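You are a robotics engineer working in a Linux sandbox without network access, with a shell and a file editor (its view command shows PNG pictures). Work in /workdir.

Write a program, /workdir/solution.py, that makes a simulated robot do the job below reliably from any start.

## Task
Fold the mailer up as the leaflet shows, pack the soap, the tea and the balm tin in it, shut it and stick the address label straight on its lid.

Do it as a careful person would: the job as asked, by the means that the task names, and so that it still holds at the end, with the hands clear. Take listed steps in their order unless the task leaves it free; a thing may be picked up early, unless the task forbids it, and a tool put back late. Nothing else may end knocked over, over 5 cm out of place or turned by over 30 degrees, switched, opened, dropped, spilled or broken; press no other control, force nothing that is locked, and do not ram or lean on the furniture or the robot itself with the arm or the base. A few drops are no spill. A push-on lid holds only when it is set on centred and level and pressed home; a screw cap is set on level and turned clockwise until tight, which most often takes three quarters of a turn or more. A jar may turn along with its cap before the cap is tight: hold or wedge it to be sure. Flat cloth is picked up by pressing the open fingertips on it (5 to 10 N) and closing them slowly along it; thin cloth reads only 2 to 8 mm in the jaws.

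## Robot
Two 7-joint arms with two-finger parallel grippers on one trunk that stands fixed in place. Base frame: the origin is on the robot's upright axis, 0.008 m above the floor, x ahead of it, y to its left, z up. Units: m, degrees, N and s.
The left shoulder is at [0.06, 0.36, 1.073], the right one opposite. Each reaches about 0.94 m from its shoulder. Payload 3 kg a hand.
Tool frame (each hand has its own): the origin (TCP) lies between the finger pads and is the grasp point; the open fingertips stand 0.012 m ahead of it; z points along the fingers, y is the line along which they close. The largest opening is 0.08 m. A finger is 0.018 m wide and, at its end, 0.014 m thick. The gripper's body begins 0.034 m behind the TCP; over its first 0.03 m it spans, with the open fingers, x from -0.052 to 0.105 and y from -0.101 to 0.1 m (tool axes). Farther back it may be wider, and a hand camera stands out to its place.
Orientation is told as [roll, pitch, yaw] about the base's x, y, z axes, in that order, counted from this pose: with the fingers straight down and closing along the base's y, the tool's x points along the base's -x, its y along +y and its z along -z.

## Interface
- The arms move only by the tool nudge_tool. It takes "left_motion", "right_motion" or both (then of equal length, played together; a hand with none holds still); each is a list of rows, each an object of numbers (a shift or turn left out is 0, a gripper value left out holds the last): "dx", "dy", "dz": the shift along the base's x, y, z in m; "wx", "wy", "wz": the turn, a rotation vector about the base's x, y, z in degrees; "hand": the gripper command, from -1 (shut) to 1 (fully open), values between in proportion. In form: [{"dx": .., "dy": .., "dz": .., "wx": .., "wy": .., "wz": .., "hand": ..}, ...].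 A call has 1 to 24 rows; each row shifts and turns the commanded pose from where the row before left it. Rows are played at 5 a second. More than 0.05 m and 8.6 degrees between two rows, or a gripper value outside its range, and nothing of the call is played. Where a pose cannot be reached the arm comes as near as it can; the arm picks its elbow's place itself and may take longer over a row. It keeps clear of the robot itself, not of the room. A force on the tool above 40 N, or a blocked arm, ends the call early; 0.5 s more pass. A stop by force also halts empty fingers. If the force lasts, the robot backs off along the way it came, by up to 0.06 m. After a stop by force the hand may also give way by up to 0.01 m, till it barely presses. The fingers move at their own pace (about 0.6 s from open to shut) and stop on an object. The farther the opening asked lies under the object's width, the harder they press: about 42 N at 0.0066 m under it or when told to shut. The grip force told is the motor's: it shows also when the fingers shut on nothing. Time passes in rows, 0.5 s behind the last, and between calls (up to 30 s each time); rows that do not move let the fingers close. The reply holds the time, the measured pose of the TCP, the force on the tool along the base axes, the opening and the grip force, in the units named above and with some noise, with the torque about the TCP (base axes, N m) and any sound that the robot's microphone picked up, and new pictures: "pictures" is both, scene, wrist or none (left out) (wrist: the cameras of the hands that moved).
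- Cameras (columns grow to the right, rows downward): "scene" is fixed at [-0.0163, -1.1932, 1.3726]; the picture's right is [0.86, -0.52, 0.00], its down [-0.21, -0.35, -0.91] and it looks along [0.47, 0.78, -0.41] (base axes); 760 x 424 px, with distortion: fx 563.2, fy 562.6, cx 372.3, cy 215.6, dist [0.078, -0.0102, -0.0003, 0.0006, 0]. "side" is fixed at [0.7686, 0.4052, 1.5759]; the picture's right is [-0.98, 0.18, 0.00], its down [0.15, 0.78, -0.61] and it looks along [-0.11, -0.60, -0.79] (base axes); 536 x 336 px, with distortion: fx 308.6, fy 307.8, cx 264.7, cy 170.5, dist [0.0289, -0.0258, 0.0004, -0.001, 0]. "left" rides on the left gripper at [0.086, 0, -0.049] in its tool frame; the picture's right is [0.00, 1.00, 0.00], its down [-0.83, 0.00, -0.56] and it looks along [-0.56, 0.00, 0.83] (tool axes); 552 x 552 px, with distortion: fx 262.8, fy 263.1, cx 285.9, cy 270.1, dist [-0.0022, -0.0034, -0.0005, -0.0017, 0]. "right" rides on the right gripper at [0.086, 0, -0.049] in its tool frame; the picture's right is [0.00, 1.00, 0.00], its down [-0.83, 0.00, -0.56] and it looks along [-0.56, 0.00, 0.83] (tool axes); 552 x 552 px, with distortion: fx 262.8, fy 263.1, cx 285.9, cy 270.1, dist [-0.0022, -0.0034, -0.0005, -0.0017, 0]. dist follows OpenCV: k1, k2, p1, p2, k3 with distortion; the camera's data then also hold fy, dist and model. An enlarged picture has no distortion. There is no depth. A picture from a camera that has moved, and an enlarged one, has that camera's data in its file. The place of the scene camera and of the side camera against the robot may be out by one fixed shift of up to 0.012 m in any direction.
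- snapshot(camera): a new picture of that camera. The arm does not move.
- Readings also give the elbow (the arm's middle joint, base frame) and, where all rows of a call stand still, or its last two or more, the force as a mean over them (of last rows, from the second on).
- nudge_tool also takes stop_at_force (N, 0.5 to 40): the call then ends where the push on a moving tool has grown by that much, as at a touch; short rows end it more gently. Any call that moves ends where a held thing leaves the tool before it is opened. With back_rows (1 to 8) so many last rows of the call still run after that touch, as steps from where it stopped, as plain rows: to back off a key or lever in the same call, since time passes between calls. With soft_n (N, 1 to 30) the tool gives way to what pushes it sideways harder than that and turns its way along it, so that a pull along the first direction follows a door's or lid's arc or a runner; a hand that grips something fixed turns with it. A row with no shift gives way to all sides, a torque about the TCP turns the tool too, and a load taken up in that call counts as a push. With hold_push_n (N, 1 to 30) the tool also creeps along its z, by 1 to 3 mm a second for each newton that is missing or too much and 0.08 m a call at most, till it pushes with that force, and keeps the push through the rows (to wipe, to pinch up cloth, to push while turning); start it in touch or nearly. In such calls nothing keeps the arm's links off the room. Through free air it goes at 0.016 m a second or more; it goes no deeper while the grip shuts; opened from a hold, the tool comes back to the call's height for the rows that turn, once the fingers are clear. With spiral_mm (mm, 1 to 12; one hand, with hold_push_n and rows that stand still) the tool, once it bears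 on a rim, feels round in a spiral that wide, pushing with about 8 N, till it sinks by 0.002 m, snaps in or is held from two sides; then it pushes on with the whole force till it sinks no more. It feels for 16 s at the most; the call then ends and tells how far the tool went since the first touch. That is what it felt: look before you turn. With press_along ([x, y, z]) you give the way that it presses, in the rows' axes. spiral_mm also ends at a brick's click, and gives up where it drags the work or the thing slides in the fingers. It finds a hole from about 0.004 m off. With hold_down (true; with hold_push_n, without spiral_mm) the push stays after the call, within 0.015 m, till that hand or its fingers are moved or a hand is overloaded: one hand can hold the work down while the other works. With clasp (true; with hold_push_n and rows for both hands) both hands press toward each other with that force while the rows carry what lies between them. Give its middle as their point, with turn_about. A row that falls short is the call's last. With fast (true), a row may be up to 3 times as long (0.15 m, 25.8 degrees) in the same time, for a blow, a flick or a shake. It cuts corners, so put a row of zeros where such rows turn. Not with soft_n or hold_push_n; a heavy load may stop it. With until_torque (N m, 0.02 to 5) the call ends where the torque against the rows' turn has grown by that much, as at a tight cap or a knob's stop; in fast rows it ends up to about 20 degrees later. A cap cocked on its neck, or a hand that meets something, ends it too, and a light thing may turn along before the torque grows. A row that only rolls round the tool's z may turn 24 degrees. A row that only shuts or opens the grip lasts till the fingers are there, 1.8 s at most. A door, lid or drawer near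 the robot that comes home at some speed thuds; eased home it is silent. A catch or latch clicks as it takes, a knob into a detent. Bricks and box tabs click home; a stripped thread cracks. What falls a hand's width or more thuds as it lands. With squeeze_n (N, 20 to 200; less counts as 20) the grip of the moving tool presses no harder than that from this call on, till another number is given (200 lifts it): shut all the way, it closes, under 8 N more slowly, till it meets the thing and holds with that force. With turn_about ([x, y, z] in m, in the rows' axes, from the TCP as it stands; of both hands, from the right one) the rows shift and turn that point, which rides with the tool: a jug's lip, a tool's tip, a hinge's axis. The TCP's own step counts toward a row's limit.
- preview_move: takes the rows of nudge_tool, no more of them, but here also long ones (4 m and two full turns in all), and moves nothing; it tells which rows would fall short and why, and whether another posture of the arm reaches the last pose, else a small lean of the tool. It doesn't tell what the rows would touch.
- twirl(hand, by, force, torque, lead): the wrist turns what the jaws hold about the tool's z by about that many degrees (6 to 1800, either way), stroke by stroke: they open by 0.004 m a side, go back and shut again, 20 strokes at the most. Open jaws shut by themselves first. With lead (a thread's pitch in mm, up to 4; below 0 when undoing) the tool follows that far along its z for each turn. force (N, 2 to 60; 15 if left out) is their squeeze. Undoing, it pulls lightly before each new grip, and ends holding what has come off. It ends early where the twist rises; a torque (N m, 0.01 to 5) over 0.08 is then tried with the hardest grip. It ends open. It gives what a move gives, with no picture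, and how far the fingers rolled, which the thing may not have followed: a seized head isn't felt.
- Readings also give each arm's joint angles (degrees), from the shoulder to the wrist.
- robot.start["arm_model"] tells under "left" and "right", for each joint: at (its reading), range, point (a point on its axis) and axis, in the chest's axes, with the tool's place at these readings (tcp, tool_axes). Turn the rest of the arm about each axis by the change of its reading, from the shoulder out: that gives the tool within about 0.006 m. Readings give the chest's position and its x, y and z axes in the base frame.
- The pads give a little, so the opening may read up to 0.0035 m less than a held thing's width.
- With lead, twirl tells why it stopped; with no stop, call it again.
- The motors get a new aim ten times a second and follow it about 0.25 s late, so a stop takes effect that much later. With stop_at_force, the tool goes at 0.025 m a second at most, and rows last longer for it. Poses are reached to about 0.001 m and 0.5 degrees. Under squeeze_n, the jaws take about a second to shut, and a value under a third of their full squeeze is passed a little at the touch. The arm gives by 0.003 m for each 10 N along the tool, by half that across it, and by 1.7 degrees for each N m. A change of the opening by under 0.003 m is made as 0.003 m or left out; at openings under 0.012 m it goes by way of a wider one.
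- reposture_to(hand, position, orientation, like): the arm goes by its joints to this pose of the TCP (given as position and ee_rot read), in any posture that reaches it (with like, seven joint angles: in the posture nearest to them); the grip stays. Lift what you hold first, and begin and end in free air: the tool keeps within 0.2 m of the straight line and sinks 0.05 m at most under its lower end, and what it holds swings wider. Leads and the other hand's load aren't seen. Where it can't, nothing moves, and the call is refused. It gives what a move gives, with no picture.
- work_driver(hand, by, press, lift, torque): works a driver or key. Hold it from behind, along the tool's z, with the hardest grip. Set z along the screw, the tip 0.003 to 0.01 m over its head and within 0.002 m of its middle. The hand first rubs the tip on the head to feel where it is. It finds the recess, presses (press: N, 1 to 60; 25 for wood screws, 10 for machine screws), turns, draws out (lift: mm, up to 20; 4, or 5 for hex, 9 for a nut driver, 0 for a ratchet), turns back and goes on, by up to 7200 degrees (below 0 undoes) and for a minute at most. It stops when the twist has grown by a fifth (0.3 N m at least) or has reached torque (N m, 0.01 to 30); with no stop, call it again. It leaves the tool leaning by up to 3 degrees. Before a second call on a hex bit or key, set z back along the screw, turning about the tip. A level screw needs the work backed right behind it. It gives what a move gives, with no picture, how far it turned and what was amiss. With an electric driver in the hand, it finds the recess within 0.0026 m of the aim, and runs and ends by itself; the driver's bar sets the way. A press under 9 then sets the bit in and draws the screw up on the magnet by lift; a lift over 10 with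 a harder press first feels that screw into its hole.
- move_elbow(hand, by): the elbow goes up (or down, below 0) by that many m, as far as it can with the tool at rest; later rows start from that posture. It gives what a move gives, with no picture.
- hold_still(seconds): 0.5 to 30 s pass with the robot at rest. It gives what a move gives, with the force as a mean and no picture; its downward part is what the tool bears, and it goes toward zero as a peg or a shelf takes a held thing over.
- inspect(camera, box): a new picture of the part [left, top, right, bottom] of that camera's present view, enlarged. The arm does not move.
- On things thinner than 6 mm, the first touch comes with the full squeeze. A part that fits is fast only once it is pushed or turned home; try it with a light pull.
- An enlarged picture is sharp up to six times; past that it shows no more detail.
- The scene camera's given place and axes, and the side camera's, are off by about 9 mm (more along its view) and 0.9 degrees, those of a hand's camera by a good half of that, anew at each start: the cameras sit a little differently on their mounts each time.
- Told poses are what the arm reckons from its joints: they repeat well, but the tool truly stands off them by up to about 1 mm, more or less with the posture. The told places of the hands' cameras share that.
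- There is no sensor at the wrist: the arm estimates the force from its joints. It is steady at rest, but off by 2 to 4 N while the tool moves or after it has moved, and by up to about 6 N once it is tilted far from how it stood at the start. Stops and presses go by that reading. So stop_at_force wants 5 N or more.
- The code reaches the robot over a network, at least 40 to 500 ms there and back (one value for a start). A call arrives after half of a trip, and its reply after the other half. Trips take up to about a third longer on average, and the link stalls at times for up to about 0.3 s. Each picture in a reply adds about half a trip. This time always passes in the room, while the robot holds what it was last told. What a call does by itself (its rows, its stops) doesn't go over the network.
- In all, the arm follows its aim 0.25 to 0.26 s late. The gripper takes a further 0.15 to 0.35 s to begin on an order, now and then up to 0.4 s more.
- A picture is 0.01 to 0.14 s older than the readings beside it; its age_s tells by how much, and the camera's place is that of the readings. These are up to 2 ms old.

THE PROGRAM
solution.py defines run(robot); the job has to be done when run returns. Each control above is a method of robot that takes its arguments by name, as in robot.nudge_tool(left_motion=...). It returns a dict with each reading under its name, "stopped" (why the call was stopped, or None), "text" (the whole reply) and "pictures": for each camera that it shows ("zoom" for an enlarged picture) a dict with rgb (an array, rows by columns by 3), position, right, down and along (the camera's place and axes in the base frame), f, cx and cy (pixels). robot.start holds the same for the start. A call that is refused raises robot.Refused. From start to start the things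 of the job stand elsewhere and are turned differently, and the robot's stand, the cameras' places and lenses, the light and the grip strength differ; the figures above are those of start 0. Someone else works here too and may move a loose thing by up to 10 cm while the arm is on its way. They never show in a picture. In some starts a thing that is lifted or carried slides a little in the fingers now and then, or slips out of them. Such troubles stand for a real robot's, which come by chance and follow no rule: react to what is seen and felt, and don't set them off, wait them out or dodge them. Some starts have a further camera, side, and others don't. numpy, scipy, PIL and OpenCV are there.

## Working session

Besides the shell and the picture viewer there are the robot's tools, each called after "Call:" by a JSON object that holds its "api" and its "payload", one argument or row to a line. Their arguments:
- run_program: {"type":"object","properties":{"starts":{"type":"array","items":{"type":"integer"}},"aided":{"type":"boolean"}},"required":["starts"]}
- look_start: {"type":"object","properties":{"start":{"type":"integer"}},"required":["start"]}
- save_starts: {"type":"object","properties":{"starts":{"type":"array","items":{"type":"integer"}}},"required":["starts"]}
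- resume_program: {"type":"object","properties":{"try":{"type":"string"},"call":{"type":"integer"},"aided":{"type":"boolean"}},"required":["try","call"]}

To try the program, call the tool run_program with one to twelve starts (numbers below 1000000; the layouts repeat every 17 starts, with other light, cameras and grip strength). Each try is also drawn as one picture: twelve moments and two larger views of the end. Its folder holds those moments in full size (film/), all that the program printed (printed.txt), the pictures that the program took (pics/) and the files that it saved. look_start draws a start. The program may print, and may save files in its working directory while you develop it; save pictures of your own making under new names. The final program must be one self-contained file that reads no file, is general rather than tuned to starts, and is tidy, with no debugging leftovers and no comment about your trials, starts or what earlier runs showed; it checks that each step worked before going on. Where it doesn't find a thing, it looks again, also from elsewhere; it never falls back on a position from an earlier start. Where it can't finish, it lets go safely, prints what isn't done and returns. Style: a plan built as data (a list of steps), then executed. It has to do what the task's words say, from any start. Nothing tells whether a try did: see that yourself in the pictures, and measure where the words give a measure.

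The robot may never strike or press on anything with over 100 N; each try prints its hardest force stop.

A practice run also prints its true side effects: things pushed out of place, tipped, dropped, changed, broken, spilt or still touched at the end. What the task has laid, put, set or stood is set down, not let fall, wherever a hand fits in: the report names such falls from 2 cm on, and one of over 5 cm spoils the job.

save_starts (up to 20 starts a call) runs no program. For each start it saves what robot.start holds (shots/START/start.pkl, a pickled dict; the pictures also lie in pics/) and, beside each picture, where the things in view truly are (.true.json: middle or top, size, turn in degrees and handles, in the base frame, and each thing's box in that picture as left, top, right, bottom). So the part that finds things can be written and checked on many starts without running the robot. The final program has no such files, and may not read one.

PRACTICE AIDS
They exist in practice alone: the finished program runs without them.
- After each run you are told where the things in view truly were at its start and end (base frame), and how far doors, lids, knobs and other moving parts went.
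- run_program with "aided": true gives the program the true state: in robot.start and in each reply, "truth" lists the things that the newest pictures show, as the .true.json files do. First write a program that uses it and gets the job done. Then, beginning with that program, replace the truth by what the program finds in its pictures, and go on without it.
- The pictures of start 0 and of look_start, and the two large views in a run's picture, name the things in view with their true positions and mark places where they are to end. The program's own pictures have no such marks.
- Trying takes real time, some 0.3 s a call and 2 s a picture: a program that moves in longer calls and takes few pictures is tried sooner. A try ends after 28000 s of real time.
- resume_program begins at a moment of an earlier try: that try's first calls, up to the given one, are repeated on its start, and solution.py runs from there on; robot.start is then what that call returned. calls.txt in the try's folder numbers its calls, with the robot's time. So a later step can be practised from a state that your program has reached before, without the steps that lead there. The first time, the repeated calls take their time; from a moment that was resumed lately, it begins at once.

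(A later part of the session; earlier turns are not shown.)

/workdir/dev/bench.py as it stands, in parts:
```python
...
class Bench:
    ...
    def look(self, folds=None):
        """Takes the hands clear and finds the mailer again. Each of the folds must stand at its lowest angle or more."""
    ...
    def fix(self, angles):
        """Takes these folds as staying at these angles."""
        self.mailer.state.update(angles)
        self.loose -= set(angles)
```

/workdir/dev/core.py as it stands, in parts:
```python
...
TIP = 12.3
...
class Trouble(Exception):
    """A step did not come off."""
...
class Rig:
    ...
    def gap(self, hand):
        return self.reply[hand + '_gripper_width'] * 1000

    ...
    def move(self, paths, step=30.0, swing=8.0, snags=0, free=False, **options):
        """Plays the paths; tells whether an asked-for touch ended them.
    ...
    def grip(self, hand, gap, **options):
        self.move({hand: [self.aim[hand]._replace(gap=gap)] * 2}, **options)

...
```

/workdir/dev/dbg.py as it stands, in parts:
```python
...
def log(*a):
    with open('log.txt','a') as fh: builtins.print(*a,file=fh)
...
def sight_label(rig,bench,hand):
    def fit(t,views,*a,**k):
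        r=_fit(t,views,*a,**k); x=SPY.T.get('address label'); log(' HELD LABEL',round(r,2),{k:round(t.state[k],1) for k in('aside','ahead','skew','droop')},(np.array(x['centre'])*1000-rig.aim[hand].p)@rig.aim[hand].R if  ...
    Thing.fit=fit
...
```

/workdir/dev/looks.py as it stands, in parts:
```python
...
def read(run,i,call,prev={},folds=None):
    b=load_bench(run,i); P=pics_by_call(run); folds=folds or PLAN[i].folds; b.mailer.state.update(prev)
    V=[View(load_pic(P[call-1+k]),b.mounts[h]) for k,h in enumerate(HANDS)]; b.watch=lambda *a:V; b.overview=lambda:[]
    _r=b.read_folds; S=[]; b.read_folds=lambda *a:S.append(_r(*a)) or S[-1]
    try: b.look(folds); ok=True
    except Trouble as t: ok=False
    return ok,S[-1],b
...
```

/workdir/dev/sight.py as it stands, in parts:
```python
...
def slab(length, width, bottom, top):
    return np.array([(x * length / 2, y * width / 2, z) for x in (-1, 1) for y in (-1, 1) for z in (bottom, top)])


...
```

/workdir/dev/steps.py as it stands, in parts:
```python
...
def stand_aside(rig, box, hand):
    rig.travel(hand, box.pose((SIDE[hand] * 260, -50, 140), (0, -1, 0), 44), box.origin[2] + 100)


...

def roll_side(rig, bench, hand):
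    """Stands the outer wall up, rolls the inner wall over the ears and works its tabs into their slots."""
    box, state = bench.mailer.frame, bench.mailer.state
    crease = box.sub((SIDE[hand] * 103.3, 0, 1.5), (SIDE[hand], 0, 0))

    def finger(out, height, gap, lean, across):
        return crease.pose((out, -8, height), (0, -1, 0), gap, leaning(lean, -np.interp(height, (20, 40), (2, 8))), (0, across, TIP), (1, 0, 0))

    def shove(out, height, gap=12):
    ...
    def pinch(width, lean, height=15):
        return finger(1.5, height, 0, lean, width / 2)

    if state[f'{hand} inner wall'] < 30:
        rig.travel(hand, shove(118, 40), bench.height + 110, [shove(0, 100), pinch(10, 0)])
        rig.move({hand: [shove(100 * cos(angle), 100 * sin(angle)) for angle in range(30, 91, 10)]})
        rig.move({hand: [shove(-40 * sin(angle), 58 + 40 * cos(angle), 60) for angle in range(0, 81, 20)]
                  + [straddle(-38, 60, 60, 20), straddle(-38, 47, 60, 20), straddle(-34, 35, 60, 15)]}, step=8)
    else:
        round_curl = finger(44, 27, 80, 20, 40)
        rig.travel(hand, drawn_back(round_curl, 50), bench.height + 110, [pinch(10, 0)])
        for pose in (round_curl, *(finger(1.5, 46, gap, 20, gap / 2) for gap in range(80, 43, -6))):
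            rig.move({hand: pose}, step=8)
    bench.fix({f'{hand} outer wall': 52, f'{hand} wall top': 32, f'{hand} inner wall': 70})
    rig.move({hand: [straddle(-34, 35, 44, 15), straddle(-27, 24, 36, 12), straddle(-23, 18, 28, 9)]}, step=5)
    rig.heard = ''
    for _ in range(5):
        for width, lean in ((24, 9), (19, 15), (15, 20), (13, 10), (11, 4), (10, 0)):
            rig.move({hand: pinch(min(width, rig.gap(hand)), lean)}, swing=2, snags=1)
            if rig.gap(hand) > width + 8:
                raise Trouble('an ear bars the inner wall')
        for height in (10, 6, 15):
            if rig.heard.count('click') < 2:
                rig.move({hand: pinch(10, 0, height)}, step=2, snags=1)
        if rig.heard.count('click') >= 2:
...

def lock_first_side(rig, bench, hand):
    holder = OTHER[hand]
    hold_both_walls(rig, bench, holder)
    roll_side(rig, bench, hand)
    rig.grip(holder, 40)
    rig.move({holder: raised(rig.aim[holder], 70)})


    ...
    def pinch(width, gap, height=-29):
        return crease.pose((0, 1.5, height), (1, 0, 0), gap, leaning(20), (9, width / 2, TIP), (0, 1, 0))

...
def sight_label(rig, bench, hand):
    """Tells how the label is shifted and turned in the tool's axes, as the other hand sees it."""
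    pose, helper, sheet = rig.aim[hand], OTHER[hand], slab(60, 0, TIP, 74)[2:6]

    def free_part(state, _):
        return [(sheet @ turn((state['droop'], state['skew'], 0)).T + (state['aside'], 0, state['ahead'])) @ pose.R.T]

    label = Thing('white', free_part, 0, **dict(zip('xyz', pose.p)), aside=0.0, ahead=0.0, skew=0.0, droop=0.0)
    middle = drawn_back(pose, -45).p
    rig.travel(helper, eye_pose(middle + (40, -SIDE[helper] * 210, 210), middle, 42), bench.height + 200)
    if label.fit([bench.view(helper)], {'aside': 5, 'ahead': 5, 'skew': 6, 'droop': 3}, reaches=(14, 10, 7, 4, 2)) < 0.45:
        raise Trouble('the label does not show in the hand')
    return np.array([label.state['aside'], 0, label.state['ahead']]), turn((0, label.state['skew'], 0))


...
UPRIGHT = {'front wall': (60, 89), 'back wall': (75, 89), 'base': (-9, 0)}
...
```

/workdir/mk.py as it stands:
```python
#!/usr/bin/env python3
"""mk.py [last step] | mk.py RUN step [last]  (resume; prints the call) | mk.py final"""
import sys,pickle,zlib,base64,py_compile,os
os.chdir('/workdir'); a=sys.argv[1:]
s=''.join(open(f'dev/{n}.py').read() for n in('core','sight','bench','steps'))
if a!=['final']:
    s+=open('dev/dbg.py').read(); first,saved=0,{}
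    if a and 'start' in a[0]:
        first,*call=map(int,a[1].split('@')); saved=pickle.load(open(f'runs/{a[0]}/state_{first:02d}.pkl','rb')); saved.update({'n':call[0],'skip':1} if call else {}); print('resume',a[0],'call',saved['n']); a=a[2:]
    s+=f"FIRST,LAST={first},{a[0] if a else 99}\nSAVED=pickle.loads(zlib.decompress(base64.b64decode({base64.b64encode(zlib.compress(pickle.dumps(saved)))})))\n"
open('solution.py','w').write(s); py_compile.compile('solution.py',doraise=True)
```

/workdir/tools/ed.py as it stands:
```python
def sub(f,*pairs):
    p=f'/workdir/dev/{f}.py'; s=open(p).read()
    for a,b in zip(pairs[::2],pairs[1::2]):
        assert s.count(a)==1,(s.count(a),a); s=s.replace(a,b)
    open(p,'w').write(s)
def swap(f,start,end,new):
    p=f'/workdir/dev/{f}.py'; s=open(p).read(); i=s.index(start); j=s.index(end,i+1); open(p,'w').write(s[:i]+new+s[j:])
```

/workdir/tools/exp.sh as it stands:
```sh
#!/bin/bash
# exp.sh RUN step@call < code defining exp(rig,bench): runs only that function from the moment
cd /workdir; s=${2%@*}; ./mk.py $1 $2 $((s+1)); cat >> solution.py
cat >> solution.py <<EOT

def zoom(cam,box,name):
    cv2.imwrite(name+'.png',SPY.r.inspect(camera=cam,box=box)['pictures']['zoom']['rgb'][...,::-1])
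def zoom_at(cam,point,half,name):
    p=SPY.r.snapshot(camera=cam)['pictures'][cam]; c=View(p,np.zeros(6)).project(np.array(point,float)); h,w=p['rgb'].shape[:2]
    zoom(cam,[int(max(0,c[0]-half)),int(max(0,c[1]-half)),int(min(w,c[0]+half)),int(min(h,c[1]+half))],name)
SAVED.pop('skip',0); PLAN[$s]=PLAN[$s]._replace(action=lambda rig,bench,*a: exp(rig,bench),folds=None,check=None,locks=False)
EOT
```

```bash
cd /workdir && head -44 runs/099_start20/log.txt | cut -c1-150 | sed 's/lock_first_side\///'; ./mk.py 093_start17 23
```

```text
== 13 lock the right side (call 282)
 283 watch/travel_both B=66 F=69 LBe=82 LFe=77 Lid=-16 RBe=80 RFe=90 RI=73 RO=52 RT=32 |8,-0 -0 t0|| 
 294 LOOK 0.74 off 0,-1 0 t0 B=63(66) t=1 F=70 LBe=82 LFe=102(77) Lid=-11(-16) RBe=85(80) RFe=90
the back wall stands at 63 degrees
 297 pinch_board/grip B=63 F=78 |-0,-2 0 t0|| g2.8 
 298 hold_both_walls/brace_wall F=90 |-0,-2 0 t0||3,0,12 
 299 hold_both_walls/travel  |-0,-2 0 t0||3,-2,13 
 300 hold_both_walls B=89 LBe=69 RBe=85 |-0,-2 0 t0||3,-1,12 
 301 pinch_board/grip LFe=80 |-0,-2 0 t0||2,-1,12 g2.8 
 302 hold_both_walls/grip  |0,-1 0 t0|| g29.8 
 306 roll_side RBe=89 RO=89 |0,-1 0 t1|| g80.0 
 313 roll_side RI=113 RT=45 |0,-1 0 t0|| g28.0 
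 314 roll_side RI=123 RT=55 |-2,-0 0 t0|-5,0,5|8,1,0 g11.4 
 315 roll_side RT=58 |1,-1 0 t0|| g13.0 
 317 roll_side RI=119 |0,-1 0 t0|| g11.6 
 318 roll_side RT=61 |0,-1 0 t0|-1,0,5| g9.8 
 319 roll_side  |0,-1 0 t0|-1,0,6| g9.0 
 320 roll_side  |0,-1 0 t0||4,-1,15 g9.0 
 321 roll_side  |0,-1 0 t0||6,-3,23 g9.0 
 325 roll_side LBe=66 |1,-1 0 t0|| g14.8 
 328 roll_side  |0,-1 0 t0|-2,0,5| g9.0 
 329 roll_side  |0,-1 0 t0||5,-3,14 g9.0 
 330 roll_side  |0,-1 0 t0||5,-4,24 g9.0 
 338 roll_side  |0,-1 0 t0||3,0,13 g9.0 
 339 roll_side  |0,-1 0 t0||5,-2,23 g9.0 
 347 roll_side  |0,-1 0 t0||6,-2,13 g9.0 
 348 roll_side  |0,-1 0 t0||9,-5,22 g9.0 
 356 roll_side  |0,-1 0 t0||5,-3,14 g9.0 
 357 roll_side  |0,-1 0 t0||7,-5,23 g9.0 
!! Could not lock the right side: the tabs do not click home.
 359 let_go/grip  |-0,-2 0 t0|| g27.8 
 361 let_go/grip B=78 F=78 RI=103 RT=47 |11,-2 1 t0|| g34.0 
 362 let_go B=46 F=108 RI=99 RT=44 |13,-17 0 t31|| 
 363 rest/travel_both F=70 RFe=86 RI=73 RO=52 RT=33 |2,-78 1 t56|| 
resume 093_start17 call 490
```

Call:
{"api": "resume_program", "payload": {
  "try": "093_start17",
  "call": 490,
  "aided": true
}}

```text
start 17: the program ran to its end; ended at 1009 s after 33 calls; force stops 0; side effects: none; picture: runs/100_start17/film.png
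truly, at the start (base frame, m): mailer middle [0.637, -0.127, 0.738], turned -126.0 degrees; soap middle [0.547, 0.117, 0.747], turned 62.0 degrees; mailer inside top [0.641, -0.129, 0.739], turned -126.0 degrees; tea middle [0.832, 0.137, 0.747], turned -127.0 degrees; balm tin middle [0.717, -0.559, 0.747], turned 5.0 degrees; address label middle [0.9, -0.338, 0.811], turned -98.0 degrees; mailer left front ear middle [0.645, 0.019, 0.738], turned to -0.0 degrees (shut 90.0, open 0.0); mailer right inner wall middle [0.526, -0.283, 0.738], turned to 0.0 degrees (shut 90.0, open 0.0); mailer left inner wall middle [0.749, 0.029, 0.738], turned to 0.0 degrees (shut 90.0, open 0.0); mailer left wall top middle [0.731, 0.005, 0.738], turned to 0.0 degrees (shut 90.0, open 0.0); mailer right wall top middle [0.543, -0.259, 0.738], turned to 0.0 degrees (shut 90.0, open 0.0); mailer left outer wall middle [0.714, -0.02, 0.738], turned to -0.0 degrees (shut 90.0, open 0.0); mailer right outer wall middle [0.561, -0.234, 0.738], turned to -0.0 degrees (shut 90.0, open 0.0); mailer right front ear middle [0.502, -0.181, 0.738], turned to -0.0 degrees (shut 90.0, open 0.0); mailer front wall middle [0.572, -0.081, 0.738], turned to -0.0 degrees (shut 90.0, open 0.0); mailer right back ear middle [0.63, -0.273, 0.738], turned to 0.0 degrees (shut 90.0, open 0.0)
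truly, at the end (base frame, m): mailer middle [0.582, -0.01, 0.738], turned -92.0 degrees; mailer inside top [0.586, -0.01, 0.739], turned -92.0 degrees; tea middle [0.578, -0.062, 0.75], turned -92.0 degrees; balm tin middle [0.579, -0.014, 0.75], turned -12.0 degrees; address label middle [0.579, -0.009, 0.792], turned -94.0 degrees; mailer right wall top middle [0.578, -0.11, 0.793], turned to 77.8 degrees (shut 90.0, open 0.0); mailer left wall top middle [0.585, 0.09, 0.793], turned to 87.0 degrees (shut 90.0, open 0.0); mailer right front ear middle [0.548, -0.109, 0.764], turned to 89.5 degrees (shut 90.0, open 0.0); mailer left front ear middle [0.555, 0.091, 0.764], turned to 89.4 degrees (shut 90.0, open 0.0); mailer right outer wall middle [0.578, -0.113, 0.765], turned to 89.6 degrees (shut 90.0, open 0.0); mailer right inner wall middle [0.578, -0.106, 0.767], turned to 101.3 degrees (shut 90.0, open 0.0); mailer right lid wing middle [0.579, -0.1, 0.77], turned to 94.7 degrees (shut 90.0, open 0.0); mailer left outer wall middle [0.585, 0.094, 0.765], turned to 89.5 degrees (shut 90.0, open 0.0); mailer left inner wall middle [0.585, 0.087, 0.766], turned to 92.3 degrees (shut 90.0, open 0.0); mailer left lid wing middle [0.585, 0.08, 0.77], turned to 95.1 degrees (shut 90.0, open 0.0); mailer right back ear middle [0.607, -0.111, 0.763], turned to 89.5 degrees (shut 90.0, open 0.0)
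truly, parts that move: mailer left front ear turns from 90 (shut) to 0 (open) degrees: -0 at the start, -0.9 to 170.1 on the way, 89.4 at the end; mailer right inner wall turns from 90 (shut) to 0 (open) degrees: 0 at the start, -0.5 to 119.4 on the way, 101.3 at the end; mailer left inner wall turns from 90 (shut) to 0 (open) degrees: 0 at the start, -0.2 to 109.4 on the way, 92.3 at the end; mailer left wall top turns from 90 (shut) to 0 (open) degrees: 0 at the start, -0.4 to 99.4 on the way, 87 at the end; mailer right wall top turns from 90 (shut) to 0 (open) degrees: 0 at the start, -0.8 to 89.2 on the way, 77.8 at the end; mailer left outer wall turns from 90 (shut) to 0 (open) degrees: -0 at the start, -2.1 to 90.4 on the way, 89.5 at the end; mailer right outer wall turns from 90 (shut) to 0 (open) degrees: -0 at the start, -2.3 to 90.4 on the way, 89.6 at the end; mailer right front ear turns from 90 (shut) to 0 (open) degrees: -0 at the start, -0.9 to 172 on the way, 89.5 at the end
The mailer is folded, packed, shut and l
```

```bash
cd /workdir && head -30 runs/100_start17/log.txt | cut -c1-170; ls runs/100_start17/*.jpg
```

```text
== 23 stick the label on (call 490)
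 491 take_label/travel B=91 F=89 LBe=90 LFe=89 LI=92 LO=90 LT=87 LW=95 Lid=92 RBe=90 RFe=90 RI=101 RO=90 RT=78 RW=95 Tk=88 |-0,-0 0 t0|| 
 493 SETTLE label True 0.96 [ 902. -337.] [-1.7 -0.6]
 497 take_label/grip  |-0,-0 0 t0||1,2,11 g0.2 
 HELD LABEL 0.73 {'aside': np.float64(2.1), 'ahead': np.float64(5.6), 'skew': np.float64(-2.2), 'droop': np.float64(0.6)} [ 0.1  3.7 43.3]
 508 stick_label  |-0,-0 0 t0|-1,-1,16| 
 509 stick_label  |-0,-0 0 t0|-0,-1,15| 
 510 stick_label  |-0,-0 0 t0|0,-1,15| 
 511 stick_label  |-0,-0 0 t0|-0,-1,15| 
 512 stick_label  |-0,-0 0 t0|0,-1,15| 
 513 stand_aside/travel  |-0,-0 0 t0|-0,-1,15| 
 516 stick_label  |1,-0 0 t0|-1,-0,6| 
 518 stick_label  |2,-0 0 t0|-1,-1,7| 
 523 LOOK 0.88 off -0,-0 -0 t0 LW=90(95) Lid=113(92) RW=93
 LABEL 0.95 [-5.2 -0.4  0.3] -0.9
!! The mailer is folded, packed, shut and labelled.
runs/100_start17/held_501.jpg
runs/100_start17/label_523.jpg
runs/100_start17/look_523.jpg
runs/100_start17/settle_493.jpg
```

```bash
cd /workdir && python - <<'EOF'
exec(open('/workdir/tools/ed.py').read())
sub('steps','slab(60, 0, TIP, 74)','slab(60, 0, TIP, 86)',
'''        for pose in (round_curl, *(finger(1.5, 46, gap, 20, gap / 2) for gap in range(80, 43, -6))):
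            rig.move({hand: pose}, step=8)
''','''        for pose in (round_curl, *(finger(1.5, 52 - gap / 12, gap, 20, gap / 2) for gap in range(80, 19, -6)),
                     *(finger(1.5, 40 - gap / 3, gap, 20, gap / 2) for gap in range(20, 39, 6))):
            rig.move({hand: pose}, step=8)
''')
swap('steps',"    rig.heard = ''\n","def lock_first_side",'''    home = work_tabs(rig, hand, pinch)
    rig.grip(hand, 40)
    rig.move({hand: [finger(18, 15, 40, 10, 20), finger(30, 85, 40, 10, 20)]})
    stand_aside(rig, box, hand)
    if not home:
        raise Trouble('the tabs do not click home')
    bench.fix({f'{hand} outer wall': 90, f'{hand} wall top': 81, f'{hand} inner wall': 99, f'{hand} front ear': 90, f'{hand} back ear': 90})


''')
sub('steps','def roll_side(','''def work_tabs(rig, hand, pinch):
    """Squeezes the rolled side while rocking the hand, and presses on its top; tells whether both tabs clicked."""
    rig.heard = ''
    for _ in range(5):
        for width, lean in ((24, 9), (19, 15), (15, 20), (13, 10), (11, 4), (10, 0)):
            rig.move({hand: pinch(min(width, rig.gap(hand)), lean)}, swing=2, snags=1)
            if rig.gap(hand) > width + 8:
                return False
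        if rig.heard.count('click') < 2:
            for height in (10, 6, 15):
                rig.move({hand: pinch(10, 0, height)}, step=2, snags=1)
        if rig.heard.count('click') >= 2:
            return True
    return False


def roll_side(''')
sub('dbg',"round(t.state[k],1)","round(float(t.state[k]),1)")
EOF
tools/exp.sh 098_start20 13@282 <<'EOF'
def exp(rig,bench):
    if hasattr(bench,'once'): raise SystemExit
    bench.once=1
    bench.fix({'right outer wall': 52, 'right wall top': 32, 'right inner wall': 70})
    try: bench.look(UPRIGHT)
    except Trouble as t: log(t)
    lock_first_side(rig,bench,'right'); bench.look(UPRIGHT)
EOF
python - <<'EOF'
import cv2,numpy as np
cv2.imwrite('/tmp/m.png',np.hstack([cv2.imread(f'/workdir/runs/100_start17/{n}.jpg') for n in('held_501','label_523')]))
EOF
```

```text
resume 098_start20 call 282
```

Call:
{"api": "resume_program", "payload": {
  "try": "098_start20",
  "call": 282,
  "aided": true
}}

```text
start 20: the program ran to its end; ended at 668 s after 88 calls; force stops 0; side effects: none; picture: runs/101_start20/film.png
truly, at the start (base frame, m): mailer middle [0.441, -0.097, 0.736], turned -113.0 degrees; soap middle [0.481, 0.225, 0.746], turned 98.0 degrees; mailer inside top [0.445, -0.099, 0.738], turned -113.0 degrees; tea middle [0.47, 0.327, 0.746], turned -155.0 degrees; balm tin middle [0.47, -0.493, 0.745], turned 102.0 degrees; address label middle [0.653, -0.361, 0.81], turned -67.0 degrees; mailer left inner wall middle [0.517, 0.079, 0.736], turned to 0.0 degrees (shut 90.0, open 0.0); mailer left wall top middle [0.505, 0.052, 0.736], turned to 0.0 degrees (shut 90.0, open 0.0); mailer left outer wall middle [0.493, 0.023, 0.736], turned to -0.0 degrees (shut 90.0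, open 0.0); mailer left back ear middle [0.562, -0.015, 0.736], turned to 0.0 degrees (shut 90.0, open 0.0); label feeder middle [0.69, -0.345, 0.772], turned -67.0 degrees; leaflet middle [0.816, 0.218, 0.867], turned -75.0 degrees; mailer left front ear middle [0.417, 0.047, 0.736], turned to -0.0 degrees (shut 90.0, open 0.0); mailer left lid wing middle [0.632, -0.057, 0.736], turned to 0.0 degrees (shut 90.0, open 0.0); mailer right lid wing middle [0.543, -0.263, 0.736], turned to 0.0 degrees (shut 90.0, open 0.0); mailer right back ear middle [0.465, -0.241, 0.736], turned to 0.0 degrees (shut 90.0, open 0.0)
truly, at the end (base frame, m): mailer middle [0.542, 0.053, 0.736], turned -81.0 degrees; soap middle [0.582, 0.336, 0.746], turned -173.0 degrees; mailer inside top [0.546, 0.054, 0.738], turned -81.0 degrees; tea middle [0.402, 0.396, 0.746], turned -83.0 degrees; balm tin middle [0.47, -0.493, 0.745], turned 102.0 degrees; address label middle [0.653, -0.361, 0.81], turned -67.0 degrees; mailer left lid wing middle [0.632, 0.18, 0.826], turned to -1.3 degrees (shut 90.0, open 0.0); mailer left front ear middle [0.485, 0.15, 0.769], turned to 79.5 degrees (shut 90.0, open 0.0); mailer left inner wall middle [0.512, 0.243, 0.737], turned to -0.0 degrees (shut 90.0, open 0.0); mailer left back ear middle [0.569, 0.167, 0.769], turned to 67.0 degrees (shut 90.0, open 0.0); mailer left wall top middle [0.517, 0.213, 0.737], turned to 0.1 degrees (shut 90.0, open 0.0); mailer left outer wall middle [0.522, 0.183, 0.737], turned to 0.7 degrees (shut 90.0, open 0.0); mailer tuck flap middle [0.695, 0.077, 0.883], turned to 1.2 degrees (shut 90.0, open 0.0); mailer right wall top middle [0.563, -0.083, 0.783], turned to 33.1 degrees (shut 90.0, open 0.0); label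 feeder middle [0.69, -0.345, 0.772], turned -67.0 degrees; mailer right inner wall middle [0.559, -0.059, 0.796], turned to 72.9 degrees (shut 90.0, open 0.0)
truly, parts that move: mailer left inner wall turns from 90 (shut) to 0 (open) degrees: 0 at the start, 0 to 0 on the way, -0 at the end; mailer left wall top turns from 90 (shut) to 0 (open) degrees: 0 at the start, 0 to 0.1 on the way, 0.1 at the end; mailer left outer wall turns from 90 (shut) to 0 (open) degrees: -0 at the start, -0 to 0.8 on the way, 0.7 at the end; mailer left back ear turns from 90 (shut) to 0 (open) degrees: 0 at the start, 0 to 81.8 on the way, 67 at the end; mailer left front ear turns from 90 (shut) to 0 (open) degrees: -0 at the start, -0 to 79.9 on the way, 79.5 at the end; mailer left lid wing turns from 90 (shut) to 0 (open) degrees: 0 at the start, -1.4 to 0 on the way, -1.3 at the end; mailer right lid wing turns from 90 (shut) to 0 (open) degrees: 0 at the start, -1.4 to 0 on the way, -1.4 at the end; mailer right back ear turns from 90 (shut) to 0 (open) degrees: 0 at the start, 0 to 90 on the way, 85.4 at the end
```

```bash
cd /workdir && sed -n 11,44p runs/101_start20/log.txt | grep '=\|>>\|!!' | cut -c1-150 | sed 's/lock_first_side\///'
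```

```text
 300 roll_side RBe=90 RO=90 |-0,-0 1 t1|-2,-2,6| g80.0 
 309 roll_side RI=77 |-0,-0 1 t0|-3,-1,7| g25.8 
 310 roll_side RI=83 |-0,-0 1 t0|-3,-1,7| g21.4 
 311 roll_side RI=106 RT=48 |-0,-0 1 t0|-2,-1,6| g18.2 
 312 roll_side RI=102 RT=42 |-0,-0 1 t0|-2,-1,6| g23.6 
 313 roll_side RI=94 RT=39 |-0,-0 1 t0|-2,-1,6| g32.4 
 315 roll_side RI=113 RT=44 |1,-0 1 t0|0,-1,6| g28.0 
 316 roll_side/work_tabs RI=123 RT=55 |-2,0 1 t0|-6,-0,7|8,1,-1 g11.6 
 317 roll_side/work_tabs RT=58 |1,-0 1 t0|0,-0,6| g13.2 
 319 roll_side/work_tabs RI=119 |-0,-0 1 t0|1,0,6| g11.6 
 320 roll_side/work_tabs RT=61 |-0,-0 1 t0|-0,-0,6| g9.6 
```

View /tmp/m.png

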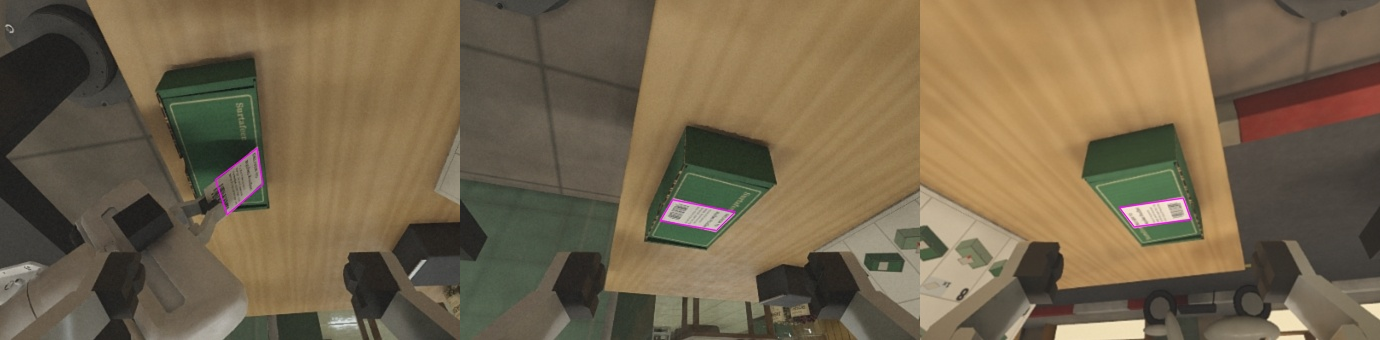

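```bash
cd /workdir && for r in 093_start23 093_start17 092_start22; do echo "# $r"; grep "lock_first_side/roll_side" runs/$r/log.txt | grep '=' | head -12 | sed 's/lock_first_side\/roll_side//' | cut -c1-90; done
```

```text
# 093_start23
 227  RI=3 RO=88 RT=4 |-0,-0 -1 t0|| g11.6 
 228  LBe=82 RBe=90 RI=29 RT=97 |1,-0 -1 t0||-3,-1,6 g60.3 
 229  RI=59 |2,-0 -1 t0|| g28.4 
 230  RI=66 |1,-0 -1 t0|| g21.5 
 231  RI=88 RT=80 |-0,-0 -1 t0|| g17.7 
 232  RI=106 RT=70 |2,-1 -1 t0||-5,-1,2 g16.8 
 235  RI=109 |1,-1 -1 t0||2,-3,4 g9.3 
 237  RI=100 RT=80 |1,-1 -1 t0||6,-9,22 g9.3 >>heard: click, click
 238  LBe=86 |1,-1 -1 t0|| g9.3 
# 093_start17
 239  RI=3 RO=88 RT=4 |-1,2 1 t0|-2,-1,5| g11.7 
 240  RBe=90 RI=39 RT=89 |-1,2 1 t0|| g60.4 
 241  RI=68 |0,2 1 t0|| g28.2 
 242  RI=96 RT=75 |-2,2 1 t0|-4,-0,4|4,-5,1 g14.5 
 243  RI=105 |-1,2 1 t0|| g12.8 
 244  RI=113 RT=67 |0,2 1 t0||-7,-3,4 g14.5 
 245  RI=100 RT=81 |0,2 1 t0|| g11.4 >>heard: click, click
 246  LBe=78 |0,2 1 t0|-1,-1,6|3,-5,5 g9.5 
 247  RI=96 RT=84 |-1,2 1 t0|| g9.4 
 277  LBe=80 |-2,-1 -1 t0|-5,-3,3|7,1,-1 g11.1 
 278  RI=100 RT=81 |1,-2 -1 t0|| g12.6 
 279  RI=106 RT=74 |2,-1 -1 t1|1,-3,5| g14.3 
# 092_start22
 237  RI=3 RO=88 RT=4 |0,1 0 t0|1,2,5| g19.7 
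 238  RBe=90 RI=26 RT=99 |0,2 0 t0|| g60.2 
 239  RI=56 |1,1 0 t0|3,1,4| g28.7 
 240  RI=65 RT=96 |0,2 0 t0|-0,1,5| g21.3 
 241  RI=86 RT=82 |-1,1 0 t0|-1,1,6| g17.7 
 242  RI=102 RT=72 |1,1 0 t0|1,3,5| g17.2 
 244  RI=108 |0,1 0 t0||2,-4,5 g10.4 
 249  RI=117 RT=63 |1,1 0 t0|1,2,5|-6,-0,2 g10.9 
 250  RI=120 RT=60 |1,1 0 t0|1,2,4|-7,-2,1 g12.8 
 252  RI=102 RT=78 |0,2 0 t0|0,2,5| g11.4 
 253  RT=81 |0,2 0 t0|| g9.7 >>heard: click, click
 254  RI=99 |0,2 0 t0|-0,1,6| g9.4 
```

```bash
cd /workdir && python - <<'EOF'
exec(open('/workdir/tools/ed.py').read())
sub('steps','''        for pose in (round_curl, *(finger(1.5, 52 - gap / 12, gap, 20, gap / 2) for gap in range(80, 19, -6)),
                     *(finger(1.5, 40 - gap / 3, gap, 20, gap / 2) for gap in range(20, 39, 6))):
''','''        for pose in (round_curl, *(finger(1.5, 46, gap, 20, gap / 2) for gap in range(80, 43, -6))):
''',
'''            for height in (10, 6, 15):
                rig.move({hand: pinch(10, 0, height)}, step=2, snags=1)
''','''            for height, gap in ((15, 13), (9, 13), (5, 13), (5, 0), (15, 0)):
                rig.move({hand: pinch(10, 0, height)._replace(gap=gap)}, step=2, snags=1)
''')
EOF
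tools/exp.sh 098_start20 13@282 <<'EOF'
def exp(rig,bench):
    if hasattr(bench,'once'): raise SystemExit
    bench.once=1
    bench.fix({'right outer wall': 52, 'right wall top': 32, 'right inner wall': 70})
    try: bench.look(UPRIGHT)
    except Trouble as t: log(t)
    lock_first_side(rig,bench,'right'); bench.look(UPRIGHT)
EOF
```

```text
resume 098_start20 call 282
```

Call:
{"api": "resume_program", "payload": {
  "try": "098_start20",
  "call": 282,
  "aided": true
}}

```text
start 20: the program ran to its end; ended at 682 s after 96 calls; force stops 0; side effects: none; picture: runs/102_start20/film.png
truly, at the start (base frame, m): mailer middle [0.441, -0.097, 0.736], turned -113.0 degrees; soap middle [0.481, 0.225, 0.746], turned 98.0 degrees; mailer inside top [0.445, -0.099, 0.738], turned -113.0 degrees; tea middle [0.47, 0.327, 0.746], turned -155.0 degrees; balm tin middle [0.47, -0.493, 0.745], turned 102.0 degrees; address label middle [0.653, -0.361, 0.81], turned -67.0 degrees; mailer left inner wall middle [0.517, 0.079, 0.736], turned to 0.0 degrees (shut 90.0, open 0.0); mailer left wall top middle [0.505, 0.052, 0.736], turned to 0.0 degrees (shut 90.0, open 0.0); mailer left outer wall middle [0.493, 0.023, 0.736], turned to -0.0 degrees (shut 90.0, open 0.0); mailer left back ear middle [0.562, -0.015, 0.736], turned to 0.0 degrees (shut 90.0, open 0.0); label feeder middle [0.69, -0.345, 0.772], turned -67.0 degrees; leaflet middle [0.816, 0.218, 0.867], turned -75.0 degrees; mailer left front ear middle [0.417, 0.047, 0.736], turned to -0.0 degrees (shut 90.0, open 0.0); mailer left lid wing middle [0.632, -0.057, 0.736], turned to 0.0 degrees (shut 90.0, open 0.0); mailer right lid wing middle [0.543, -0.263, 0.736], turned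 to 0.0 degrees (shut 90.0, open 0.0); mailer right back ear middle [0.465, -0.241, 0.736], turned to 0.0 degrees (shut 90.0, open 0.0)
truly, at the end (base frame, m): mailer middle [0.542, 0.053, 0.736], turned -81.0 degrees; soap middle [0.582, 0.336, 0.746], turned -173.0 degrees; mailer inside top [0.546, 0.054, 0.738], turned -81.0 degrees; tea middle [0.402, 0.396, 0.746], turned -83.0 degrees; balm tin middle [0.47, -0.493, 0.745], turned 102.0 degrees; address label middle [0.653, -0.361, 0.81], turned -67.0 degrees; mailer left lid wing middle [0.632, 0.18, 0.826], turned to -1.3 degrees (shut 90.0, open 0.0); mailer left front ear middle [0.485, 0.149, 0.769], turned to 79.7 degrees (shut 90.0, open 0.0); mailer left inner wall middle [0.512, 0.243, 0.737], turned to -0.0 degrees (shut 90.0, open 0.0); mailer left back ear middle [0.569, 0.167, 0.769], turned to 67.0 degrees (shut 90.0, open 0.0); mailer left wall top middle [0.517, 0.213, 0.737], turned to 0.1 degrees (shut 90.0, open 0.0); mailer left outer wall middle [0.522, 0.183, 0.737], turned to 0.7 degrees (shut 90.0, open 0.0); mailer tuck flap middle [0.696, 0.077, 0.883], turned to 1.2 degrees (shut 90.0, open 0.0); mailer right wall top middle [0.563, -0.083, 0.783], turned to 40.4 degrees (shut 90.0, open 0.0); label feeder middle [0.69, -0.345, 0.772], turned -67.0 degrees; mailer right inner wall middle [0.559, -0.057, 0.793], turned to 73.0 degrees (shut 90.0, open 0.0)
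truly, parts that move: mailer left inner wall turns from 90 (shut) to 0 (open) degrees: 0 at the start, 0 to 0 on the way, -0 at the end; mailer left wall top turns from 90 (shut) to 0 (open) degrees: 0 at the start, 0 to 0.1 on the way, 0.1 at the end; mailer left outer wall turns from 90 (shut) to 0 (open) degrees: -0 at the start, -0 to 0.7 on the way, 0.7 at the end; mailer left back ear turns from 90 (shut) to 0 (open) degrees: 0 at the start, 0 to 81.8 on the way, 67 at the end; mailer left front ear turns from 90 (shut) to 0 (open) degrees: -0 at the start, -0 to 79.7 on the way, 79.7 at the end; mailer left lid wing turns from 90 (shut) to 0 (open) degrees: 0 at the start, -1.4 to 0 on the way, -1.3 at the end; mailer right lid wing turns from 90 (shut) to 0 (open) degrees: 0 at the start, -1.4 to 0 on the way, -1.4 at the end; mailer right back ear turns from 90 (shut) to 0 (open) degrees: 0 at the start, 0 to 90 on the way, 85.1 at the end
```

```bash
cd /workdir && d=$(ls -d runs/* | tail -1); echo $d; grep 'roll_side\|LOOK\|!!' $d/log.txt | head -30 | cut -c1-150 | sed 's/lock_first_side\///; s/roll_side\/work_tabs//'
```

```text
runs/102_start20
 294 LOOK 0.74 off -0,-1 0 t0 B=62(66) t=-0 F=72(69) LBe=82 LFe=102(77) Lid=-12(-16) RBe=85(80) RFe=90
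 304 roll_side/travel  |1,-1 1 t0|-1,-1,6| g79.8 
 305 roll_side  |-0,-1 1 t0|-0,-1,6| g79.8 
 306 roll_side RBe=90 RO=90 |-0,-1 1 t1|-1,-1,6| g80.0 
 307 roll_side  |-0,-1 1 t1|-2,-1,6| g74.2 
 308 roll_side  |-0,-1 1 t0|-2,-1,6| g68.4 
 309 roll_side  |-0,-1 1 t0|-2,-0,6| g61.8 
 310 roll_side  |-0,-1 1 t0|-2,-1,6| g56.0 
 311 roll_side  |-0,-1 1 t0|-2,-0,6| g50.4 
 312 roll_side  |-0,-1 1 t0|-1,-0,6| g44.8 
 313 roll_side RI=112 RT=45 |1,-1 1 t0|| g28.4 
 314  RI=123 RT=55 |-1,-1 1 t0|-6,0,5|8,1,1 g11.2 
 315  RT=58 |1,-1 1 t0|| g13.2 
 317  RI=119 |1,-1 1 t0|| g11.6 
 318  RT=61 |-0,-1 1 t0|| g9.6 
 319   |-0,-1 1 t0||3,2,4 g9.0 
 320  RT=55 |1,-1 1 t0|| g13.4 
 321  RI=110 RT=65 |1,-1 1 t0||1,0,9 g13.2 
 322  RI=105 RT=70 |1,-1 1 t0||3,-3,19 g13.6 
 323   |1,-1 1 t0||5,-2,20 g12.6 
 324  RI=112 |-0,-1 1 t0|-2,0,5| g9.2 
 325  RI=119 RT=60 |1,-1 1 t0|0,-1,5| g11.2 
 326   |2,-1 1 t0|2,0,5| g13.2 
 328   |-0,-1 1 t0|-0,2,5| g11.6 
 329   |-0,-1 1 t0|-1,1,5| g9.6 
 330   |-0,-1 1 t0|-1,1,5| g9.0 
 331   |-0,-1 1 t0|-1,1,5| g9.0 
 332  RI=105 RT=70 |-0,-1 1 t0||1,-1,8 g13.2 
 333   |-0,-1 1 t0||3,-2,18 g13.6 
 334   |-0,-1 1 t0||4,-2,20 g12.6 
```

```bash
cd /workdir && sed -i 's/((15, 13), (9, 13), (5, 13), (5, 0), (15, 0))/((15, 13), (9, 13), (10, 0), (4, 0), (15, 0))/' dev/steps.py && cat > /tmp/retry.py <<'EOF'
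def exp(rig,bench):
    if hasattr(bench,'once'): raise SystemExit
    bench.once=1
    bench.fix({'right outer wall': 52, 'right wall top': 32, 'right inner wall': 70})
    try: bench.look(UPRIGHT)
    except Trouble as t: log(t)
    lock_first_side(rig,bench,'right'); bench.look(UPRIGHT)
EOF
tools/exp.sh 098_start20 13@282 < /tmp/retry.py
```

```text
resume 098_start20 call 282
```

Call:
{"api": "resume_program", "payload": {
  "try": "098_start20",
  "call": 282,
  "aided": true
}}

```text
start 20: the program ran to its end; ended at 676 s after 90 calls; force stops 0; side effects: none; picture: runs/103_start20/film.png
truly, at the start (base frame, m): mailer middle [0.441, -0.097, 0.736], turned -113.0 degrees; soap middle [0.481, 0.225, 0.746], turned 98.0 degrees; mailer inside top [0.445, -0.099, 0.738], turned -113.0 degrees; tea middle [0.47, 0.327, 0.746], turned -155.0 degrees; balm tin middle [0.47, -0.493, 0.745], turned 102.0 degrees; address label middle [0.653, -0.361, 0.81], turned -67.0 degrees; mailer left inner wall middle [0.517, 0.079, 0.736], turned to 0.0 degrees (shut 90.0, open 0.0); mailer left wall top middle [0.505, 0.052, 0.736], turned to 0.0 degrees (shut 90.0, open 0.0); mailer left outer wall middle [0.493, 0.023, 0.736], turned to -0.0 degrees (shut 90.0, open 0.0); mailer left back ear middle [0.562, -0.015, 0.736], turned to 0.0 degrees (shut 90.0, open 0.0); label feeder middle [0.69, -0.345, 0.772], turned -67.0 degrees; leaflet middle [0.816, 0.218, 0.867], turned -75.0 degrees; mailer left front ear middle [0.417, 0.047, 0.736], turned to -0.0 degrees (shut 90.0, open 0.0); mailer left lid wing middle [0.632, -0.057, 0.736], turned to 0.0 degrees (shut 90.0, open 0.0); mailer right lid wing middle [0.543, -0.263, 0.736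], turned to 0.0 degrees (shut 90.0, open 0.0); mailer right back ear middle [0.465, -0.241, 0.736], turned to 0.0 degrees (shut 90.0, open 0.0)
truly, at the end (base frame, m): mailer middle [0.543, 0.053, 0.736], turned -81.0 degrees; soap middle [0.582, 0.336, 0.746], turned -173.0 degrees; mailer inside top [0.547, 0.054, 0.738], turned -81.0 degrees; tea middle [0.402, 0.396, 0.746], turned -83.0 degrees; balm tin middle [0.47, -0.493, 0.745], turned 102.0 degrees; address label middle [0.653, -0.361, 0.81], turned -67.0 degrees; mailer left lid wing middle [0.633, 0.18, 0.826], turned to -1.3 degrees (shut 90.0, open 0.0); mailer left front ear middle [0.487, 0.15, 0.769], turned to 79.5 degrees (shut 90.0, open 0.0); mailer left inner wall middle [0.514, 0.243, 0.737], turned to -0.0 degrees (shut 90.0, open 0.0); mailer left back ear middle [0.57, 0.167, 0.769], turned to 68.6 degrees (shut 90.0, open 0.0); mailer left wall top middle [0.518, 0.213, 0.737], turned to 0.1 degrees (shut 90.0, open 0.0); mailer left outer wall middle [0.523, 0.182, 0.737], turned to 0.8 degrees (shut 90.0, open 0.0); mailer tuck flap middle [0.696, 0.076, 0.883], turned to 1.2 degrees (shut 90.0, open 0.0); mailer right wall top middle [0.563, -0.083, 0.783], turned to 39.6 degrees (shut 90.0, open 0.0); label feeder middle [0.69, -0.345, 0.772], turned -67.0 degrees; mailer right inner wall middle [0.559, -0.057, 0.793], turned to 73.0 degrees (shut 90.0, open 0.0)
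truly, parts that move: mailer left inner wall turns from 90 (shut) to 0 (open) degrees: 0 at the start, 0 to 0 on the way, -0 at the end; mailer left wall top turns from 90 (shut) to 0 (open) degrees: 0 at the start, 0 to 0.1 on the way, 0.1 at the end; mailer left outer wall turns from 90 (shut) to 0 (open) degrees: -0 at the start, -0 to 0.9 on the way, 0.8 at the end; mailer left back ear turns from 90 (shut) to 0 (open) degrees: 0 at the start, 0 to 81.8 on the way, 68.6 at the end; mailer left front ear turns from 90 (shut) to 0 (open) degrees: -0 at the start, -0 to 79.5 on the way, 79.5 at the end; mailer left lid wing turns from 90 (shut) to 0 (open) degrees: 0 at the start, -1.4 to 0 on the way, -1.3 at the end; mailer right lid wing turns from 90 (shut) to 0 (open) degrees: 0 at the start, -1.4 to 0 on the way, -1.4 at the end; mailer right back ear turns from 90 (shut) to 0 (open) degrees: 0 at the start, 0 to 90 on the way, 85.3 at the end
```

```bash
cd /workdir && d=$(ls -d runs/* | tail -1); echo $d; grep 'work_tabs\|LOOK\|!!' $d/log.txt | sed -n 6,26p | cut -c1-150 | sed 's/lock_first_side\///; s/roll_side\/work_tabs//'
```

```text
runs/103_start20
 312   |1,1 0 t0|-2,1,7| g9.6 
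 313   |1,1 0 t0|-2,1,6| g9.0 
 314  RT=55 |1,1 0 t0|-2,1,6| g13.2 
 315  RI=112 RT=67 |1,1 0 t0|-1,2,6|4,1,11 g9.2 
 316   |-0,1 0 t0|-2,2,6|4,1,8 g9.2 
 317   |-0,1 0 t0|-2,3,5|7,-3,22 g9.2 
 318   |-0,1 0 t0|-3,1,6| g9.2 
 319  RI=119 RT=60 |1,1 0 t0|-1,0,7| g11.2 
 320   |2,1 0 t0|-0,1,6| g13.2 
 321   |1,1 0 t0|-1,0,7| g15.0 
 322   |-0,1 0 t0|-1,1,6| g11.6 
 323   |1,1 0 t0|-1,0,6| g9.6 
 324   |-0,1 0 t0|-2,1,7| g9.0 
 325  RI=116 |1,1 0 t0|-1,0,6| g13.2 
 326  RI=107 RT=67 |1,1 0 t0|-1,1,6|1,1,8 g13.4 
 327  RI=112 |1,1 0 t0|-1,1,6|5,-1,9 g9.2 
 328   |1,1 0 t0|-1,2,5|7,-5,21 g9.2 
 329   |-0,1 0 t0|-2,1,6| g9.2 
 330  RI=119 RT=60 |1,1 0 t0|-0,0,6| g11.2 
 331   |2,1 0 t0|1,1,6| g13.2 
 332   |1,1 0 t0|-2,-0,7|1,2,-5 g15.0 
```

```bash
cd /workdir && sed -i 's/((15, 13), (9, 13), (10, 0), (4, 0), (15, 0))/((15, 13.5), (9, 13.5), (9, 9.9), (5, 9.9), (15, 9.9))/' dev/steps.py && grep -n 'for height, gap in' dev/steps.py && tools/exp.sh 098_start20 13@282 < /tmp/retry.py
```

```text
402:            for height, gap in ((15, 13.5), (9, 13.5), (9, 9.9), (5, 9.9), (15, 9.9)):
resume 098_start20 call 282
```

Call:
{"api": "resume_program", "payload": {
  "try": "098_start20",
  "call": 282,
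  "aided": true
}}

```text
start 20: the program ran to its end; ended at 579 s after 27 calls; force stops 1, the hardest at 40 N; side effects: none; picture: runs/104_start20/film.png
truly, at the start (base frame, m): mailer middle [0.441, -0.097, 0.736], turned -113.0 degrees; soap middle [0.481, 0.225, 0.746], turned 98.0 degrees; mailer inside top [0.445, -0.099, 0.738], turned -113.0 degrees; tea middle [0.47, 0.327, 0.746], turned -155.0 degrees; balm tin middle [0.47, -0.493, 0.745], turned 102.0 degrees; address label middle [0.653, -0.361, 0.81], turned -67.0 degrees; mailer left inner wall middle [0.517, 0.079, 0.736], turned to 0.0 degrees (shut 90.0, open 0.0); mailer left wall top middle [0.505, 0.052, 0.736], turned to 0.0 degrees (shut 90.0, open 0.0); mailer left outer wall middle [0.493, 0.023, 0.736], turned to -0.0 degrees (shut 90.0, open 0.0); mailer left back ear middle [0.562, -0.015, 0.736], turned to 0.0 degrees (shut 90.0, open 0.0); label feeder middle [0.69, -0.345, 0.772], turned -67.0 degrees; leaflet middle [0.816, 0.218, 0.867], turned -75.0 degrees; mailer left front ear middle [0.417, 0.047, 0.736], turned to -0.0 degrees (shut 90.0, open 0.0); mailer left lid wing middle [0.632, -0.057, 0.736], turned to 0.0 degrees (shut 90.0, open 0.0); mailer right lid wing middle [0.543, -0.263, 0.736], turned to 0.0 degrees (shut 90.0, open 0.0); mailer right back ear middle [0.465, -0.241, 0.736], turned to 0.0 degrees (shut 90.0, open 0.0)
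truly, at the end (base frame, m): mailer middle [0.542, 0.054, 0.736], turned -81.0 degrees; soap middle [0.582, 0.336, 0.746], turned -173.0 degrees; mailer inside top [0.546, 0.055, 0.738], turned -81.0 degrees; tea middle [0.402, 0.396, 0.746], turned -83.0 degrees; balm tin middle [0.47, -0.493, 0.745], turned 102.0 degrees; address label middle [0.653, -0.361, 0.81], turned -67.0 degrees; mailer left lid wing middle [0.632, 0.182, 0.826], turned to -1.4 degrees (shut 90.0, open 0.0); mailer left front ear middle [0.486, 0.151, 0.769], turned to 79.8 degrees (shut 90.0, open 0.0); mailer left back ear middle [0.569, 0.169, 0.769], turned to 65.5 degrees (shut 90.0, open 0.0); mailer left inner wall middle [0.513, 0.244, 0.736], turned to -0.0 degrees (shut 90.0, open 0.0); mailer left wall top middle [0.517, 0.214, 0.736], turned to 0.1 degrees (shut 90.0, open 0.0); mailer left outer wall middle [0.522, 0.184, 0.736], turned to 0.0 degrees (shut 90.0, open 0.0); mailer tuck flap middle [0.696, 0.079, 0.883], turned to 1.2 degrees (shut 90.0, open 0.0); mailer right wall top middle [0.564, -0.083, 0.782], turned to 31.4 degrees (shut 90.0, open 0.0); label feeder middle [0.69, -0.345, 0.772], turned -67.0 degrees; mailer right inner wall middle [0.56, -0.06, 0.797], turned to 72.5 degrees (shut 90.0, open 0.0)
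truly, parts that move: mailer left inner wall turns from 90 (shut) to 0 (open) degrees: 0 at the start, 0 to 0 on the way, -0 at the end; mailer left wall top turns from 90 (shut) to 0 (open) degrees: 0 at the start, 0 to 0.1 on the way, 0.1 at the end; mailer left outer wall turns from 90 (shut) to 0 (open) degrees: -0 at the start, -0 to -0 on the way, 0 at the end; mailer left back ear turns from 90 (shut) to 0 (open) degrees: 0 at the start, 0 to 81.8 on the way, 65.5 at the end; mailer left front ear turns from 90 (shut) to 0 (open) degrees: -0 at the start, -0 to 80 on the way, 79.8 at the end; mailer left lid wing turns from 90 (shut) to 0 (open) degrees: 0 at the start, -1.4 to 0 on the way, -1.4 at the end; mailer right lid wing turns from 90 (shut) to 0 (open) degrees: 0 at the start, -1.4 to 0 on the way, -1.4 at the end; mailer right back ear turns from 90 (shut) to 0 (open) degrees: 0 at the start, 0 to 84.8 on the way, 80.1 at the end
```

```bash
cd /workdir && d=$(ls -d runs/* | tail -1); echo $d; grep 'work_tabs\|LOOK\|!!' $d/log.txt | sed -n 6,22p | cut -c1-150 | sed 's/lock_first_side\///; s/roll_side\/work_tabs//'
```

```text
runs/104_start20
```

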